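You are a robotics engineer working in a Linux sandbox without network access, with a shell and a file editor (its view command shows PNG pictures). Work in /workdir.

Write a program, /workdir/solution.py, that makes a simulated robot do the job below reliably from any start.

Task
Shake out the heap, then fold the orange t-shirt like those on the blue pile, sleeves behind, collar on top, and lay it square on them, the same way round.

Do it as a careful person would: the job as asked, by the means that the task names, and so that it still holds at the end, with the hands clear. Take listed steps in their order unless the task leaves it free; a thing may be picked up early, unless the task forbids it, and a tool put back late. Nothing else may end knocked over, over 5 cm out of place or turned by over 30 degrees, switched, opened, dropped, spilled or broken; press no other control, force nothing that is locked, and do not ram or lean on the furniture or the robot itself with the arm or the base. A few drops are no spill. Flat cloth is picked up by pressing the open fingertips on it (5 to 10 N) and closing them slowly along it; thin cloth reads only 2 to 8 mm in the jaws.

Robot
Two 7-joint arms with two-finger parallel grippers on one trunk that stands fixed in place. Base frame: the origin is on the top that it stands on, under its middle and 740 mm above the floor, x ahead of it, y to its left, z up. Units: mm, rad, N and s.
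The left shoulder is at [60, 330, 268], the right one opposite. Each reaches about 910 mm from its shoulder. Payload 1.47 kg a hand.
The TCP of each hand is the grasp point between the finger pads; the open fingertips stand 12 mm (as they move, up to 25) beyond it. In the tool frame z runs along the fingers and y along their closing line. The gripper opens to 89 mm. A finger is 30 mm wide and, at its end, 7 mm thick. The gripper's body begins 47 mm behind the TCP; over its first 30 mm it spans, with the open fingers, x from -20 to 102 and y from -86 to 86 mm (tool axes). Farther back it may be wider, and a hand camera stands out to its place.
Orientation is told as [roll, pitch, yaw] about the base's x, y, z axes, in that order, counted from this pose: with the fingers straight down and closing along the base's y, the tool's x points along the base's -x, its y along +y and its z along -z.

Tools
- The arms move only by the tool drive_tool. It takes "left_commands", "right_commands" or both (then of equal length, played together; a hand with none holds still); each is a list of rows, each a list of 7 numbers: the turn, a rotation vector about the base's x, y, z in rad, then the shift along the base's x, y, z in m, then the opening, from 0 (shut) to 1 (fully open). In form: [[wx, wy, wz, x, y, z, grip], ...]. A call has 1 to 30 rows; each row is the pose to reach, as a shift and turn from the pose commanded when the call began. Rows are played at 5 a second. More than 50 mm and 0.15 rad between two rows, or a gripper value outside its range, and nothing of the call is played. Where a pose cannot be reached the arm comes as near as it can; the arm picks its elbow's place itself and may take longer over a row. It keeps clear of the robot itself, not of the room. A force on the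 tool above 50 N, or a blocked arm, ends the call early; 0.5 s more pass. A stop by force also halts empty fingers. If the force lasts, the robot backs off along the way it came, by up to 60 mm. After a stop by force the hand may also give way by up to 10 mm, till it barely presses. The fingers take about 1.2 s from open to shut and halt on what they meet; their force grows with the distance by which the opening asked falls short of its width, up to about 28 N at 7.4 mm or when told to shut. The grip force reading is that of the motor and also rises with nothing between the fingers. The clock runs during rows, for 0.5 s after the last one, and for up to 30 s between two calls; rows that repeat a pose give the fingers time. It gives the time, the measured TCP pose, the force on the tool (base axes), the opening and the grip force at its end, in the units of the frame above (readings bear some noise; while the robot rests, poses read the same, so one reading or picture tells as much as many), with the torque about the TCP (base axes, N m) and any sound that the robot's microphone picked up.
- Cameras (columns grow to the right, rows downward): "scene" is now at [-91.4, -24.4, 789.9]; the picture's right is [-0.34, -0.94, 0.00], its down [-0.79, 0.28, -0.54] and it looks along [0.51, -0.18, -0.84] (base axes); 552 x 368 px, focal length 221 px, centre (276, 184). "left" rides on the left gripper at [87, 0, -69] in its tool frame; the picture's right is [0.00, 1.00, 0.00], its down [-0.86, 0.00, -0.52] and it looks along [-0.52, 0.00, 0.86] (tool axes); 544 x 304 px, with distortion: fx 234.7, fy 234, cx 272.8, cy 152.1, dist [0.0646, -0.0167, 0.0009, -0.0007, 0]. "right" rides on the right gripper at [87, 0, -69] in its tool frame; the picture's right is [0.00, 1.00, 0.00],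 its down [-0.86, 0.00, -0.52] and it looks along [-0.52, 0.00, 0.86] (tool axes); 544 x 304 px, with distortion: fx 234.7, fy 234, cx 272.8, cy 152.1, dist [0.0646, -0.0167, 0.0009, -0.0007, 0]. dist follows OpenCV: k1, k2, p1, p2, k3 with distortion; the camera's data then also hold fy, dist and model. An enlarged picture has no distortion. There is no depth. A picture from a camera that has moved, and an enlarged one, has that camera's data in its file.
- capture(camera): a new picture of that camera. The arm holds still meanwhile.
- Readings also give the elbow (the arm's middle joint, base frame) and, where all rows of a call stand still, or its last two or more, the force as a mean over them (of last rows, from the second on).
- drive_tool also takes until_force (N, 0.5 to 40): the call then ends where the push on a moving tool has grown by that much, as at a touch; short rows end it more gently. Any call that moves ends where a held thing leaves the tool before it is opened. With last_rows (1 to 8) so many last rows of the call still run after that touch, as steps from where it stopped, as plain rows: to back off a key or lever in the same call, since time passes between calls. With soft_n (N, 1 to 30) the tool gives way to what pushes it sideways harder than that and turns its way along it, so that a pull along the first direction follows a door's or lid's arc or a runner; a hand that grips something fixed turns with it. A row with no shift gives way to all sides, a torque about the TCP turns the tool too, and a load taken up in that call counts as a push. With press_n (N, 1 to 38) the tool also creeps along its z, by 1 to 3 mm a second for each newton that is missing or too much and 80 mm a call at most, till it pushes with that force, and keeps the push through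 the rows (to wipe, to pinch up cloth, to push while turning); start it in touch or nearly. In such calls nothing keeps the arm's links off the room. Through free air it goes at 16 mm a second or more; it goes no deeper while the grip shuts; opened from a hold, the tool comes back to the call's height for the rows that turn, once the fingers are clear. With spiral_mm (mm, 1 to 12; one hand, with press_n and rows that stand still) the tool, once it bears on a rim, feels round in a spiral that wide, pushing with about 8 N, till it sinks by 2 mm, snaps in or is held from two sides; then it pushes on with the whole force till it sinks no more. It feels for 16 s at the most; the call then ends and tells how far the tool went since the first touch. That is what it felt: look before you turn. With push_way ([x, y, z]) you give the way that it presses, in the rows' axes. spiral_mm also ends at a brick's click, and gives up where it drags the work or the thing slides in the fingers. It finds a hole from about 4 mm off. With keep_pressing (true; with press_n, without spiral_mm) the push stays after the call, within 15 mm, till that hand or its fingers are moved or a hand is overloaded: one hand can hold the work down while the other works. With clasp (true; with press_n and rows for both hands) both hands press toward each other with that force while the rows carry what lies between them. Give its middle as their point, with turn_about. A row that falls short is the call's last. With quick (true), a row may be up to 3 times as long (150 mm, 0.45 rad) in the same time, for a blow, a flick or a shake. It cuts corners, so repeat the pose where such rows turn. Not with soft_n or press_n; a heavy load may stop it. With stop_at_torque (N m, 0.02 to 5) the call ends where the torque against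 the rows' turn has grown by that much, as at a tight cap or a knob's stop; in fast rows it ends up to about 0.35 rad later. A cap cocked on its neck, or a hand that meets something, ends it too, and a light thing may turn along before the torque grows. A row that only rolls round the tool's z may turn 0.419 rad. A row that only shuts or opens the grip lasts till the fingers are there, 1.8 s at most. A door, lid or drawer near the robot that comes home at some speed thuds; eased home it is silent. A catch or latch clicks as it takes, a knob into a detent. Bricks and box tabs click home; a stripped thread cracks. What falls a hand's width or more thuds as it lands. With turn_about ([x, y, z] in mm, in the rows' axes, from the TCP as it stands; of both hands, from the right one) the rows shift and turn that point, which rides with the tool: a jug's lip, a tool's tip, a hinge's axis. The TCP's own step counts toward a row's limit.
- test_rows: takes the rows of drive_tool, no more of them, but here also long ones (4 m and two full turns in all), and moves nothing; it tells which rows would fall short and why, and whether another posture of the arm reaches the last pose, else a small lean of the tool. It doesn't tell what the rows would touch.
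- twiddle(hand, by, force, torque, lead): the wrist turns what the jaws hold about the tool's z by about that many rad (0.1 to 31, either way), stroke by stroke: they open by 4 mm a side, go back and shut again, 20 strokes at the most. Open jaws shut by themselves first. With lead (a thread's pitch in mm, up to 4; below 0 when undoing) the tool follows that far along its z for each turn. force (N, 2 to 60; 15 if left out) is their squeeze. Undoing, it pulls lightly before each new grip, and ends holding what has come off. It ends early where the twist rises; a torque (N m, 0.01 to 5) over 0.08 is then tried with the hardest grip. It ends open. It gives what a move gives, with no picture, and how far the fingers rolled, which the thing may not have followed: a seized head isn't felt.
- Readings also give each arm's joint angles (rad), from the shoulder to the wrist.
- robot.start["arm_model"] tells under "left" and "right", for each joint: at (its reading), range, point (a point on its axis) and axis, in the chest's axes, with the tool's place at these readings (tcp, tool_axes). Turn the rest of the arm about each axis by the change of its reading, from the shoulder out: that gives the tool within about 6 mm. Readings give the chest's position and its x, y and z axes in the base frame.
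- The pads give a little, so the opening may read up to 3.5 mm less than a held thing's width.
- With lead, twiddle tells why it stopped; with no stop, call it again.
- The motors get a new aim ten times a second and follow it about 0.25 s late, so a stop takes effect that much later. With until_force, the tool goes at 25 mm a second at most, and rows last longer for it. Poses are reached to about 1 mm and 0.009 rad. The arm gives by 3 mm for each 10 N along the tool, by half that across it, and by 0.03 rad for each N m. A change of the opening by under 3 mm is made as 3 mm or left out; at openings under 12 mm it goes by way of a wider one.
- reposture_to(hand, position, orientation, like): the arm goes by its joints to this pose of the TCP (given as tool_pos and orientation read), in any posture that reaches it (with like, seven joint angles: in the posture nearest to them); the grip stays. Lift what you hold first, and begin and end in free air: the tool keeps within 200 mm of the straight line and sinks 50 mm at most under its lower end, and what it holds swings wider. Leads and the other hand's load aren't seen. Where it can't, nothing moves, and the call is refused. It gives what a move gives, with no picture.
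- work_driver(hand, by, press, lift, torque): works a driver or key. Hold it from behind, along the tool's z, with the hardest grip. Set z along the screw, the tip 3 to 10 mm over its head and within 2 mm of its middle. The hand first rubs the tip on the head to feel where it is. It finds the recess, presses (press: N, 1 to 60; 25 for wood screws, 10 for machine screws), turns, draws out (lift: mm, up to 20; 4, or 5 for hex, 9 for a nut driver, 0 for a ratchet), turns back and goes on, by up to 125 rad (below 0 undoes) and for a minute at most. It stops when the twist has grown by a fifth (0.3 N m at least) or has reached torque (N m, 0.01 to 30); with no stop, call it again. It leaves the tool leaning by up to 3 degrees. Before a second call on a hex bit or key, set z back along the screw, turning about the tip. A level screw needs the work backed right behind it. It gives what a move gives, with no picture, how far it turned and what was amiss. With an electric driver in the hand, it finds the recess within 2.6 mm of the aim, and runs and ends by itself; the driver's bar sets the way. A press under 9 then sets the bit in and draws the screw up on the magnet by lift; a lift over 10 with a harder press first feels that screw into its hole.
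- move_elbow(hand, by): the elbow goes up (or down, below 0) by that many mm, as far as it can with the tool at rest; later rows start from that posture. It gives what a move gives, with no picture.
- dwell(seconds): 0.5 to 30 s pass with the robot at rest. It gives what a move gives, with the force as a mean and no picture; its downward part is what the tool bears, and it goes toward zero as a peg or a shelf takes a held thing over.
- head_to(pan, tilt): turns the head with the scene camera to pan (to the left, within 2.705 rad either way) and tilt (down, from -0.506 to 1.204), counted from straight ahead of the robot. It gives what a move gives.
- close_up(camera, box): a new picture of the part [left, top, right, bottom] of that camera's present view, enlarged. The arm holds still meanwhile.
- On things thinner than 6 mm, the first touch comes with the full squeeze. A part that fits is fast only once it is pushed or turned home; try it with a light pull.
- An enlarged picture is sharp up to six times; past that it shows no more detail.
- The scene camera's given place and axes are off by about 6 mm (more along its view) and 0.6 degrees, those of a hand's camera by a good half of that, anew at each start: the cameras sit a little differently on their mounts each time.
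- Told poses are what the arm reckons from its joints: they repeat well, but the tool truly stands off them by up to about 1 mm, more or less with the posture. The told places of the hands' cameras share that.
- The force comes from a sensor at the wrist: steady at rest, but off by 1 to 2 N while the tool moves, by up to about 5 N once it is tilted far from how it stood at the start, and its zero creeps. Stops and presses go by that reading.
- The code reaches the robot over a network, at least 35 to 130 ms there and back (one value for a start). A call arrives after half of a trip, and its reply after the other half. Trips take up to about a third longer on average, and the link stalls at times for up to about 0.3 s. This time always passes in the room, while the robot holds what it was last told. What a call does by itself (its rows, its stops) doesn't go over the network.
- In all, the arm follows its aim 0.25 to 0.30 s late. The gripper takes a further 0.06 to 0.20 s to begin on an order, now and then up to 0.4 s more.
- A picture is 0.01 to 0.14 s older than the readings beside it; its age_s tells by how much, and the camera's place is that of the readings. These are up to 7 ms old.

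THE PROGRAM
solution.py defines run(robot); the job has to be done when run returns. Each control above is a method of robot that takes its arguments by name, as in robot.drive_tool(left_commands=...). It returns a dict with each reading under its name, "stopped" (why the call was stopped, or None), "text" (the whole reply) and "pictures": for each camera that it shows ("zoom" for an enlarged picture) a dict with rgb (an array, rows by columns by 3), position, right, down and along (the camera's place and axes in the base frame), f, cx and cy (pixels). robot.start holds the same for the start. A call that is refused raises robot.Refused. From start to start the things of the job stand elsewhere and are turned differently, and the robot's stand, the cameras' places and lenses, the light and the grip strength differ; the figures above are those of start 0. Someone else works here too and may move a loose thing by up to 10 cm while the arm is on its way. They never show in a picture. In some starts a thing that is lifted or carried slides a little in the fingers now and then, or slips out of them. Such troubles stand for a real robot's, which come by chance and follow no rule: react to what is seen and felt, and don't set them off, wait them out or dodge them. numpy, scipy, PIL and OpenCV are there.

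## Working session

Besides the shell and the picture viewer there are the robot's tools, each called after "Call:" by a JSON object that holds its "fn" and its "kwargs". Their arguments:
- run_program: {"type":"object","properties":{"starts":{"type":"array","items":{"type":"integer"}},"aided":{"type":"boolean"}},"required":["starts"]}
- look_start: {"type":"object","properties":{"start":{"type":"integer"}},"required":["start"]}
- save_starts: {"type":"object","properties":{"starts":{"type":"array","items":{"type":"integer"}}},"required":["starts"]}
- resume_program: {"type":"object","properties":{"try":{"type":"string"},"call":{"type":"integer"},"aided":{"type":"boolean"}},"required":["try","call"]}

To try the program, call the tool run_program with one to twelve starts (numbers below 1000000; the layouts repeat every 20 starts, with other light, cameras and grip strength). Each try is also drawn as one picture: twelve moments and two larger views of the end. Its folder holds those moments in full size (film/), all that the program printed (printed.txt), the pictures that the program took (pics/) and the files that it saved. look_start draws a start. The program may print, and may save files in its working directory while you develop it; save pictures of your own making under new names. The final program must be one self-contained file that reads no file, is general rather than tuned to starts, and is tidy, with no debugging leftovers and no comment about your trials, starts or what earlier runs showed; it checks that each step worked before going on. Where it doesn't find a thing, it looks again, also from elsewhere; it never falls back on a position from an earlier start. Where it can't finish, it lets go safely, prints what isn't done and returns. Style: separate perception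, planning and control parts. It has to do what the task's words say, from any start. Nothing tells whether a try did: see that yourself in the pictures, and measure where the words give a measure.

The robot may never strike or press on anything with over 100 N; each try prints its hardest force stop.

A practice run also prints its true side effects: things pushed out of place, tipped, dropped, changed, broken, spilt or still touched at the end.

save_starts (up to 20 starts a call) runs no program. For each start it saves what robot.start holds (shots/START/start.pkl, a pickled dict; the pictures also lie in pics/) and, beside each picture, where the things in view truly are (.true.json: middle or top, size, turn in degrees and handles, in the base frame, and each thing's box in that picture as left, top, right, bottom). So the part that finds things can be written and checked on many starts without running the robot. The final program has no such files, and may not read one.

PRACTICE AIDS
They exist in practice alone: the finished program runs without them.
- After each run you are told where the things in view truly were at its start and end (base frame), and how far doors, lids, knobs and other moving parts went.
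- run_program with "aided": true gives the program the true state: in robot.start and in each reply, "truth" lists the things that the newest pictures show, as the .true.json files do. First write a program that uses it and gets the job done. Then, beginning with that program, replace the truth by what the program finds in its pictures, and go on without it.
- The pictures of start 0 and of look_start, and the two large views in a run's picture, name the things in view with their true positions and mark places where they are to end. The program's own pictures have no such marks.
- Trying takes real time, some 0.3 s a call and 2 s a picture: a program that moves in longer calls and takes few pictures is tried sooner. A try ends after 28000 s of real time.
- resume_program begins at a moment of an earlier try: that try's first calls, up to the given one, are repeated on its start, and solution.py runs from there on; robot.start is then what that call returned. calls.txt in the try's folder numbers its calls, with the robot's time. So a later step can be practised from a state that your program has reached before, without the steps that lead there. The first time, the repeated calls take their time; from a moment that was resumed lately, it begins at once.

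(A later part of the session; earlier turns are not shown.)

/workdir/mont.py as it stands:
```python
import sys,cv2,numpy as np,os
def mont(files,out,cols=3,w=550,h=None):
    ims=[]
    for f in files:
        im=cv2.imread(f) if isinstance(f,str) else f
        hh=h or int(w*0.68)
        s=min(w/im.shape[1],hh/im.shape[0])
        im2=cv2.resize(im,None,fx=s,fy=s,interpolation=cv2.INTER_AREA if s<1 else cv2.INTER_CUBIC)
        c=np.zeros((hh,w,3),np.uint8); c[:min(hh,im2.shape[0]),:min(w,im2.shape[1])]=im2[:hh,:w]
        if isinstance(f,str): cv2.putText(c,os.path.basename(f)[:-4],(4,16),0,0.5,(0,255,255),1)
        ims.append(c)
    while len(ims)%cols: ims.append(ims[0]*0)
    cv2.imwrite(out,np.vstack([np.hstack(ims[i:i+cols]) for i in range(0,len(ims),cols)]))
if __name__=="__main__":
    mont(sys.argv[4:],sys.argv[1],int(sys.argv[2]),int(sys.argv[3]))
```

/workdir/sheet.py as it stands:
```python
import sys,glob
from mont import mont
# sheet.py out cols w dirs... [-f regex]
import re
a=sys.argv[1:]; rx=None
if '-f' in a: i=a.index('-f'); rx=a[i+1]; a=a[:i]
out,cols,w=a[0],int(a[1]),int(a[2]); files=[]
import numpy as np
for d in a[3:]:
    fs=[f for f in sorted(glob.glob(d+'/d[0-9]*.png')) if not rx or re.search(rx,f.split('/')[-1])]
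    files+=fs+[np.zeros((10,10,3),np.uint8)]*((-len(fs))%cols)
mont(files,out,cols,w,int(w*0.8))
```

```bash
cd /workdir && cat src/job.py
```

```text
class Job:
    """The steps of the task. Each begins with a fresh look, and names the step that is to follow it."""

    HEAD_POSES = ((0.0, 0.9), (0.15, 1.0), (-0.15, 0.8))

    def __init__(self, robot):
        self.arms = Arms(robot)
        self.eyes = Eyes(self.arms)
        self.hands = Hands(self.arms, self.eyes)
        self.pile = self.last_hold = None
        self.failures = self.heap_holds = 0
        self.step = self.survey

    @property
    def far_edge(self):
        return self.eyes.edges[0]

    @property
    def hem_x(self):
        """Where the hem of the flat shirt is to lie."""
        return self.far_edge - 422

    def lane(self):
        """The y at which the flat shirt lies clear of the pile."""
        return min(free_lane(self.pile, SHIRT, self.hem_x, 38).origin[1], -20.0)

    def start_over(self, reason):
        self.step = self.spread
        self.last_hold = "fold"
        raise Trouble(reason)

    def look(self):
        """The shirt as it lies now. The pile is measured anew if someone has moved it."""
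        self.arms.park()
        if self.eyes.pile_moved():
            with suppress(Trouble):
                self.pile = self.eyes.pile()
        return self.eyes.cloth()

    def survey(self):
        self.eyes.survey(*self.HEAD_POSES[self.failures % len(self.HEAD_POSES)])
        self.pile = self.eyes.pile()
        self.step = self.spread
        if self.arms.robot.start['time'] > 5: self.step, self.last_hold = getattr(self, P['resume']), P['last']  #DBG

    def heap_hold(self, cloth):
        """A closer view of a shirt that shows no shape, and two places where it can be pinched."""
        if self.pile.covers(cloth.points, 50).mean() > 0.6:
            cloth = self.eyes.heap(self.pile.frame.origin, self.pile.top + 23)
            room = self.pile.covers(GRID, -10)
        else:
            with suppress(Trouble):
                close = self.eyes.heap(cloth.middle - (20, 0), 8)
                cloth = close if close.whole else cloth
            room = ~self.pile.covers(GRID, 42) & (GRID[..., 0] > 150) & (GRID[..., 0] < self.far_edge + 10)
        return cloth, tip_grips(cloth, room, self.heap_holds + self.failures)

    def spread(self):
        """Lifts the shirt by two places, shakes it and lays it out, until it lies flat and face down."""
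        cloth = self.look()
        flat, folded = fit_shirt(cloth, {None: None, "side": -PI / 2}.get(self.last_hold, 0.0))
        show(self, cloth, "spread", [flat, folded])  #DBG
        if self.last_hold == "shoulders" and self.failures < 2 and lies_flat(cloth, flat, self.lane()):
            beyond = flat.frame.origin[0] - self.hem_x
            if beyond > 20:
                return self.draw_back(flat.frame, beyond)
            if collar_is_out(cloth, flat.frame, self.far_edge):
                return self.fold_left(cloth, flat.frame)
        hold, grips = next_hold(cloth, folded, "hem" if self.failures == 2 else self.last_hold)
        if folded.score < 0.84 or self.failures > 3 or self.pile.covers([g.place for g in grips], 40).any():
            hold, (cloth, grips) = "tips", self.heap_hold(cloth)
        show(self, cloth, hold, [], grips)  #DBG
        self.hands.pinch(cloth, grips, Frame((350, -50), 0), heap=hold == "tips")
        self.last_hold, self.heap_holds = hold, (self.heap_holds + 1) * (hold == "tips")
        self.shake_out(hold)

    def shake_out(self, hold):
        hands, lane = self.hands, self.lane()
        middle, _, span = hands.line()
        hands.carry([middle + (0, 0, 95), (380, max(lane, -100), 480)], PI / 2, span if hold == "tips" else span - 15)
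        if hold == "tips":
            hands.shake((0, 0, 120))
        hands.stretch(540 if hold == "tips" else span + 20)
        hands.shake((100, 0, 0) if hold == "hem" else (0, 0, 90))
        path = lay_path(hold, lane, self.far_edge)
        hands.carry(path[:1], hold=3)
        hands.carry(path[1:])
        hands.release(unit(np.subtract(path[-1], path[-2])[:2]), 44)

    def draw_back(self, frame, by):
        """Draws the shirt by its hem off the table's edge, where its collar hangs."""
        self.hands.slide(frame, Frame(frame.place((-by, 0)), frame.angle), [(45, 120), (45, -120)])

    def fold_side(self, cloth, grips, way, radii):
        show(self, cloth, "side", [], grips, radii)  #DBG
        self.hands.pinch(cloth, grips)
        self.hands.turn_over(way, radii, P["short"])

    def fold_left(self, cloth, frame):
        """Folds the left side in, or first draws the shirt away if its sleeve lies too near the pile."""
        grips, way, radii = side_fold(cloth, frame, 1, self.pile.width / 2)
        by = clearance_slide(self.pile, grips[0])
        if by:
            self.hands.slide(frame, Frame(frame.origin - (0, by + 6), frame.angle), [(330, -110), (90, -110)])
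        else:
            self.fold_side(cloth, grips, way, radii)
            self.step = self.fold_right

    def fold_right(self):
        """Folds the right side in, or first draws the shirt into the room that the left fold has freed."""
        cloth = self.look()
        _, shape = fit_shirt(cloth, 0.0)
        show(self, cloth, "left folded", [shape])  #DBG
        if shape.score < 0.86 or abs(wrap(shape.frame.angle)) > 0.35:
            self.start_over("the left side is not folded straight")
        frame = shape.frame
        outline = clipped(SHIRT, np.array([0.0, 1.0]), self.pile.width / 2)
        goal = free_lane(self.pile, outline, frame.origin[0], 18, (0.0, -0.08, -0.16))
        if frame.origin[1] < goal.origin[1] - 35:
            self.hands.slide(frame, goal, [(330, 68), (60, 68)])
        else:
            self.fold_side(cloth, *side_fold(cloth, frame, -1, self.pile.width / 2))
            self.step = self.fold_half

    def fold_half(self):
        """Folds the hem up to the shoulders."""
        cloth = self.look()
        box = Box(cloth.outline, 0.0)
        show(self, cloth, "strip", [], [], [box.length, box.width, box.fill * 100])  #DBG
        detail(self, cloth)  #DBG
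        if abs(box.width - self.pile.width) > 24 or box.length < 400 or box.fill < 0.86:
            self.start_over("the sides are not folded straight")
        grips, beyond = near_grips(cloth, box, 12, 42, 136)
        radius = beyond - grips[0].drag() - self.pile.length + P["more"]
        show(self, cloth, "half", [], grips, [radius])  #DBG
        self.hands.pinch(cloth, grips, Frame(box.frame.place((150, 0)), box.frame.angle), abreast=True)
        self.hands.turn_over(grips[0].closing, [radius] * 2, 0.1)
        self.step = self.stack

    def stack(self):
        """Lifts the folded shirt by its fold, so that it turns face up, and lays it on the pile, collar first."""
        cloth = self.look()
        box = Box(cloth.outline, 0.0)
        show(self, cloth, "packet", [], [], [box.length, box.width, box.fill * 100])  #DBG
        detail(self, cloth)  #DBG
        self.pile = self.eyes.pile()
        grips, beyond = near_grips(cloth, box, P["inset"], P["open"], 156)
        show(self, cloth, "stack", [], grips, [beyond])  #DBG
        hands, frame, path = self.hands, self.pile.frame, stack_path(self.pile, box.length)
        hands.pinch(cloth, grips, frame, abreast=True, level=6)
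        middle, _, span = hands.line()
        lifted = middle[:2] + grips[0].closing * beyond * 0.5
        hands.carry([(*lifted, TIP + beyond * 0.7), (*lifted, path[0][2])], step=35)
        hang(self, "packet")  #DBG
        if self.eyes.pile_moved():
            self.start_over("the pile was moved")
        hands.carry(path[:1], frame.angle + PI / 2, span + P["taut"], step=30, hold=4)
        hands.carry(path[1:4], step=25)  #DBG
        hang(self, "mid", self.pile); path = path[3:]  #DBG
        hands.carry(path[1:], step=25)
        hang(self, "down", self.pile)  #DBG
        hands.release(frame.along, sweep=P["brush"])
        self.step = self.check

    def check(self):
        self.arms.park()
        hang(self, "end", self.pile, 60)  #DBG
        faults = self.eyes.faults(self.pile)
        profile(self)  #DBG
        self.arms.park()
        if faults and P["redo"]:
            self.start_over("the shirt is on the pile, but " + " and ".join(faults))
        print(faults)  #DBG
        self.step = None

    def recover(self):
        """Frees the hands after a step that went wrong; one that keeps going wrong is given up."""
        self.failures += 1
        if self.failures > 2 and self.step not in (self.survey, self.spread):
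            self.step, self.last_hold = self.spread, "fold"
        try:
            self.hands.let_go(self.lane() if self.pile else 0.0)
        except Trouble as trouble:
            log("  TROUBLE 2", trouble)  #DBG
            self.hands.drop()


def run(robot):
    job = Job(robot)
    reason = "the shirt would not lie flat"
    for _ in range(P["steps"]):
        try:
            job.step()
            job.failures = 0
        except Trouble as trouble:
            reason = str(trouble)
            log("  TROUBLE", trouble)  #DBG
            print(str(trouble)[:60])  #DBG
            job.recover()
        if job.step is None:
            return
        if job.failures > 7:
            break
    print("Not done: the shirt is not folded on the pile (%s)." % reason)
```

Call:
{"fn": "run_program", "kwargs": {"starts": [252,273,287,309,322,341], "aided": true}}

```text
start 252: the program ran to its end; ended at 351 s after 199 calls; force stops 0; side effects: none; picture: runs/021_start252/film.png
truly, at the start (base frame, mm): orange t-shirt middle [392.0, -119.0, 32.0], its own corners (two of the hem, then the upper outer ends) [[471.0, -115.0, 1.0], [399.0, -124.0, 1.0], [343.0, -21.0, 1.0], [447.0, -196.0, 1.0]], the middle of its top edge [308.0, -97.0, 5.0], 20% lying open; folded blue t-shirt middle [401.0, 180.0, 31.0], turned 61.0 degrees; folded blue t-shirt middle [392.0, 177.0, 10.0], turned 58.0 degrees
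truly, at the end (base frame, mm): orange t-shirt middle [424.0, 167.0, 57.0], its own corners (two of the hem, then the upper outer ends) [[311.0, 158.0, 46.0], [394.0, 239.0, 53.0], [411.0, 194.0, 57.0], [429.0, 230.0, 53.0]], the middle of its top edge [319.0, 232.0, 43.0], 27% lying open; yellow dish towel middle [181.0, 691.0, 29.0], its own corners [[67.0, 745.0, 6.0], [165.0, 699.0, 1.0], [259.0, 643.0, 1.0], [150.0, 630.0, 1.0]], 16% lying open; folded blue t-shirt middle [401.0, 180.0, 31.0], turned 61.0 degrees; folded blue t-shirt middle [392.0, 177.0, 10.0], turned 58.0 degrees
[]

start 273: the program ran to its end; ended at 330 s after 200 calls; force stops 0; side effects: none; picture: runs/021_start273/film.png
truly, at the start (base frame, mm): orange t-shirt middle [392.0, -119.0, 32.0], its own corners (two of the hem, then the upper outer ends) [[471.0, -115.0, 1.0], [399.0, -124.0, 1.0], [343.0, -21.0, 1.0], [447.0, -196.0, 1.0]], the middle of its top edge [308.0, -97.0, 5.0], 20% lying open; folded blue t-shirt middle [346.0, 220.0, 31.0], turned 112.0 degrees; folded blue t-shirt middle [338.0, 212.0, 10.0], turned 110.0 degrees
truly, at the end (base frame, mm): orange t-shirt middle [366.0, 234.0, 54.0], its own corners (two of the hem, then the upper outer ends) [[317.0, 139.0, 55.0], [248.0, 292.0, 41.0], [313.0, 204.0, 55.0], [318.0, 223.0, 53.0]], the middle of its top edge [262.0, 195.0, 43.0], 30% lying open; folded blue t-shirt middle [346.0, 220.0, 31.0], turned 112.0 degrees; folded blue t-shirt middle [338.0, 212.0, 10.0], turned 110.0 degrees; yellow dish towel middle [181.0, 691.0, 29.0], its own corners [[67.0, 745.0, 6.0], [165.0, 699.0, 1.0], [259.0, 643.0, 1.0], [150.0, 630.0, 1.0]], 16% lying open
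["its size is not the pile's"]

start 287: the program ran to its end; ended at 420 s after 239 calls; force stops 0; side effects: none; picture: runs/021_start287/film.png
truly, at the start (base frame, mm): orange t-shirt middle [398.0, -101.0, 32.0], its own corners (two of the hem, then the upper outer ends) [[319.0, -105.0, 1.0], [391.0, -96.0, 1.0], [447.0, -199.0, 1.0], [343.0, -24.0, 1.0]], the middle of its top edge [482.0, -123.0, 5.0], 20% lying open; folded blue t-shirt middle [417.0, 223.0, 31.0], turned 79.0 degrees; folded blue t-shirt middle [407.0, 225.0, 10.0], turned 76.0 degrees
truly, at the end (base frame, mm): orange t-shirt middle [433.0, 222.0, 54.0], its own corners (two of the hem, then the upper outer ends) [[340.0, 177.0, 49.0], [365.0, 277.0, 50.0], [390.0, 203.0, 53.0], [393.0, 275.0, 53.0]], the middle of its top edge [315.0, 245.0, 43.0], 31% lying open; folded blue t-shirt middle [417.0, 223.0, 31.0], turned 79.0 degrees; folded blue t-shirt middle [407.0, 225.0, 10.0], turned 76.0 degrees; yellow dish towel middle [181.0, 691.0, 29.0], its own corners [[67.0, 745.0, 6.0], [165.0, 699.0, 1.0], [259.0, 643.0, 1.0], [150.0, 630.0, 1.0]], 16% lying open
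[]

start 309: the program ran to its end; ended at 458 s after 251 calls; force stops 0; side effects: none; picture: runs/021_start309/film.png
truly, at the start (base frame, mm): orange t-shirt middle [398.0, -101.0, 32.0], its own corners (two of the hem, then the upper outer ends) [[319.0, -105.0, 1.0], [391.0, -96.0, 1.0], [447.0, -199.0, 1.0], [343.0, -24.0, 1.0]], the middle of its top edge [482.0, -123.0, 5.0], 20% lying open; folded blue t-shirt middle [394.0, 207.0, 31.0], turned 90.0 degrees; folded blue t-shirt middle [384.0, 204.0, 10.0], turned 87.0 degrees
truly, at the end (base frame, mm): orange t-shirt middle [415.0, 207.0, 55.0], its own corners (two of the hem, then the upper outer ends) [[321.0, 173.0, 54.0], [338.0, 241.0, 57.0], [376.0, 147.0, 59.0], [358.0, 256.0, 52.0]], the middle of its top edge [302.0, 213.0, 43.0], 27% lying open; folded blue t-shirt middle [394.0, 207.0, 31.0], turned 90.0 degrees; yellow dish towel middle [180.0, 691.0, 29.0], its own corners [[67.0, 745.0, 6.0], [165.0, 699.0, 1.0], [259.0, 643.0, 1.0], [150.0, 630.0, 1.0]], 16% lying open; folded blue t-shirt middle [384.0, 204.0, 10.0], turned 87.0 degrees
[]

start 322: the program ran to its end; ended at 463 s after 264 calls; force stops 0; side effects: none; picture: runs/021_start322/film.png
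truly, at the start (base frame, mm): orange t-shirt middle [392.0, -119.0, 32.0], its own corners (two of the hem, then the upper outer ends) [[471.0, -115.0, 1.0], [399.0, -124.0, 1.0], [343.0, -21.0, 1.0], [447.0, -196.0, 1.0]], the middle of its top edge [308.0, -97.0, 5.0], 20% lying open; folded blue t-shirt middle [367.0, 308.0, 31.0], turned 93.0 degrees
truly, at the end (base frame, mm): orange t-shirt middle [371.0, 301.0, 56.0], its own corners (two of the hem, then the upper outer ends) [[314.0, 203.0, 12.0], [303.0, 370.0, 51.0], [339.0, 326.0, 52.0], [287.0, 263.0, 43.0]], the middle of its top edge [262.0, 327.0, 43.0], 31% lying open; folded blue t-shirt middle [367.0, 308.0, 31.0], turned 93.0 degrees; folded blue t-shirt middle [355.0, 302.0, 10.0], turned 91.0 degrees; yellow dish towel middle [180.0, 691.0, 29.0], its own corners [[67.0, 745.0, 6.0], [165.0, 699.0, 1.0], [259.0, 643.0, 1.0], [150.0, 630.0, 1.0]], 16% lying open
["its size is not the pile's"]

start 341: the program ran to its end; ended at 581 s after 324 calls; force stops 0; side effects: none; picture: runs/021_start341/film.png
truly, at the start (base frame, mm): orange t-shirt middle [392.0, -119.0, 32.0], its own corners (two of the hem, then the upper outer ends) [[471.0, -115.0, 1.0], [399.0, -124.0, 1.0], [343.0, -21.0, 1.0], [447.0, -196.0, 1.0]], the middle of its top edge [308.0, -97.0, 5.0], 20% lying open; folded blue t-shirt middle [354.0, 228.0, 31.0], turned 77.0 degrees; folded blue t-shirt middle [344.0, 229.0, 10.0], turned 74.0 degrees
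truly, at the end (base frame, mm): orange t-shirt middle [410.0, -192.0, 5.0], its own corners (two of the hem, then the upper outer ends) [[544.0, 43.0, 10.0], [267.0, 22.0, 11.0], [184.0, -296.0, 14.0], [451.0, -295.0, 2.0]], the middle of its top edge [428.0, -393.0, 2.0], 84% lying open; folded blue t-shirt middle [354.0, 228.0, 31.0], turned 77.0 degrees; folded blue t-shirt middle [344.0, 229.0, 10.0], turned 74.0 degrees
Not done: the shirt is not folded on the pile (the shirt would not lie flat).
```

```bash
cd /workdir && sh sm.sh 021 'TROUBLE|INPILE|faults' ; cat sm.sh; cat src/dbg2.py
```

```text
== runs/021_start252
 INPILE own [[-68, -62, 46], [-34, 48, 53], [1, 17, 57], [0, 57, 53]] ;
  INPILE own [[-68, -62, 46], [-34, 48, 53], [1, 17, 57], [0, 57, 53]] box [[121, 76], [-111, 59], [-89, -83], [122, -74]] neck [-96, 5, 43] top 81.0 pile seen [2, 0, 0]
== runs/021_start273
 INPILE own [[-57, -64, 55], [-63, 103, 41], [-36, -2, 55], [-24, 13, ;
  INPILE own [[-57, -64, 55], [-63, 103, 41], [-36, -2, 55], [-24, 13, 53]] box [[122, -79], [125, 85], [-75, 107], [-82, -91]] neck [-87, 8, 43] top 79.0 pile seen [3, -2, 0]
== runs/021_start287
 INPILE own [[-66, -59, 49], [-61, 43, 50], [-22, -24, 53], [-33, 46, ;
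  INPILE own [[-66, -59, 49], [-61, 43, 50], [-22, -24, 53], [-33, 46, 53]] box [[114, 93], [-93, 100], [-92, -97], [112, -87]] neck [-104, 2, 43] top 75.0 pile seen [1, 0, 0]
== runs/021_start309
 INPILE own [[-73, -34, 54], [-56, 34, 57], [-18, -60, 59], [-36, 49, ;
  INPILE own [[-73, -34, 54], [-56, 34, 57], [-18, -60, 59], [-36, 49, 52]] box [[119, -77], [119, 80], [-93, 85], [-80, -94]] neck [-92, 6, 43] top 76.0 pile seen [2, -1, 0]
== runs/021_start322
 INPILE own [[-58, -102, 12], [-60, 65, 51], [-27, 19, 52], [-82, -40,;
  INPILE own [[-58, -102, 12], [-60, 65, 51], [-27, 19, 52], [-82, -40, 43]] box [[109, 84], [-95, 101], [-91, -110], [97, -86]] neck [-103, 24, 43] top 84.0 pile seen [1, -2, 0]
== runs/021_start341

for d in runs/$1_*; do echo == $d; grep -E "${2:-SHOW|TROUBLE|FAULTS|AIM|READY|COLLAR}" $d/log.txt | sed -E 's/ print.*//; s/  SHOW //; s/ +/ /g' | cut -c1-${3:-70} | tr '\n' ';'; echo; grep INPILE $d/log.txt | tail -1; done
P = {}
K = [0]
def show(job, cloth, tag, shapes=(), grips=(), nums=()):
    im = cloth.rgb[..., ::-1].copy()
    for s, col in zip(shapes, ((0, 255, 0), (255, 255, 0))):
        for p in s.parts():
            if len(p) > 2: cv2.polylines(im, [cells_of(p)], True, col, 1)
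    for g, col in zip(grips, ((255, 0, 0), (0, 255, 255))):
        for sg in (1, -1):
            q = g.place + sg * g.closing * (g.opening / 2 + 3)
            cv2.line(im, cells_of(q + 15 * perp(g.closing)).tolist(), cells_of(q - 15 * perp(g.closing)).tolist(), col, 2)
    im = cv2.flip(im[20:320, 20:400], -1).copy()
    txt = " ".join([f"{s.score:.3f}" for s in shapes] + [f"{v:.0f}" for v in nums])
    cv2.putText(im, txt, (2, 294), 0, 0.5, (255, 255, 255), 1)
    K[0] += 1
    cv2.imwrite(f"d{K[0]:02d}_{tag.replace(' ', '_')}.png", im)
    log("  SHOW", K[0], tag, txt, *[np.round([*s.frame.origin, np.degrees(wrap(s.frame.angle)), np.degrees(s.values[3]), s.values[4]]) for s in shapes], "print", area_of(cloth.print))
    if shapes or nums: tlog(job.arms, tag)
def keep(job, tag, pic):
    K[0] += 1
    cv2.imwrite(f"d{K[0]:02d}_{tag.replace(' ', '_')}.png", pic["rgb"][..., ::-1])
def show_pile(eyes, view, pile, tag, *nums):
    g = np.stack(np.meshgrid(np.arange(160, -160, -1.), np.arange(200, -200, -1.), indexing="ij"), -1)
    c = ((pile.frame.place(g) - ORIGIN) / CELL)[..., ::-1].astype(np.float32)
    im = cv2.remap(view.rgb, c, None, cv2.INTER_CUBIC)
    cv2.rectangle(im, (200 - 94, 160 - 114), (200 + 94, 160 + 114), (0, 255, 0), 1)
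    txt = " ".join(f"{v:.0f}" for v in np.hstack(nums))
    cv2.putText(im, txt, (2, 314), 0, 0.55, (255, 255, 255), 1)
    keep(None, tag, dict(rgb=im)); log("  PILEVIEW", tag, txt); plog(eyes.arms, pile)
def plog(arms, pile):
    t, b = truth_of(arms), truth_of(arms, "blue")
    if t and b:
        f = Frame(b["centre"][:2], np.radians(b["yaw"] - 90))
        L = lambda p: [int(v) for v in (*f.local(p[:2]), p[2])]
        log("  INPILE own", [L(p) for p in t["own_corners"]], "box", [L(p)[:2] for p in t["corners"]], "neck", L(t["neck"]), "top", t["top_z"], "pile seen", L([*pile.frame.origin, np.degrees(pile.frame.angle - f.angle)]))
def hang(job, tag, pile=None, top=None):
    m = job.hands.line()[0]; c = m[:2] if pile is None else pile.frame.origin
    r = 170 if pile is not None or job.hands.line()[2] < 200 else 260
    keep(job, "h_" + tag, job.eyes.enlarged([(c[0] + i * 110, c[1] + j * r, z) for i in (-1.4, 1) for j in (-1, 1) for z in (0, top or m[2])]))
    tlog(job.arms, tag)
def detail(job, cloth):
    lo, hi = cloth.outline.min(0) - 20, cloth.outline.max(0) + 20
    keep(job, "detail", job.eyes.enlarged([(x, y, 0) for x in (lo[0], hi[0]) for y in (lo[1], hi[1])]))
def profile(job):
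    o = job.pile.frame.origin
    pic = job.eyes.from_above("left", o, 190, 300, job.arms.yaw("left") > middle_yaw("left", o))
    pix = project(dict(pic, dist=None), [(*c, z) for c in job.pile.corners(25) for z in (0, 100)])
    pix = np.clip(pix, 0, (544, 304))
    keep(job, "profile", job.arms.call("close_up", camera="left", box=[int(v) for v in (*pix.min(0), *pix.max(0))])["pictures"]["zoom"])
_run = run
def run(robot):
    import traceback
    v = variant() // 20 % 6 if robot.start['time'] < 5 else int(re.findall(r'runs/(\d+)', os.getcwd())[0]) - FIRST_RUN
    for k, vals in VARIANTS.items(): P[k] = vals[v % len(vals)]
    log("wall", time.strftime("%H:%M:%S"), P)
    try: _run(robot)
    except Exception as e:
        log(traceback.format_exc()); print("CRASH", repr(e)[:80])
    log("wall", time.strftime("%H:%M:%S"))
```

```bash
cd /workdir && python3 sheet.py s1.png 5 400 runs/021_start252 runs/021_start273 runs/021_start287 runs/021_start309 runs/021_start322 -f 'h_packet|h_mid|h_down|h_end|result' ; ls runs/021_start252
```

```text
calls.txt
d01_spread.png
d02_tips.png
d03_spread.png
d04_hem.png
d05_spread.png
d06_shoulders.png
d07_spread.png
d08_spread.png
d09_side.png
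d10_left_folded.png
d11_left_folded.png
d12_side.png
d13_strip.png
d14_detail.png
d15_half.png
d16_packet.png
d17_detail.png
d18_stack.png
d19_h_packet.png
d20_h_mid.png
d21_h_down.png
d22_h_end.png
d23_result.png
d24_profile.png
film
film.png
log.txt
pics
printed.txt
solution.py
```

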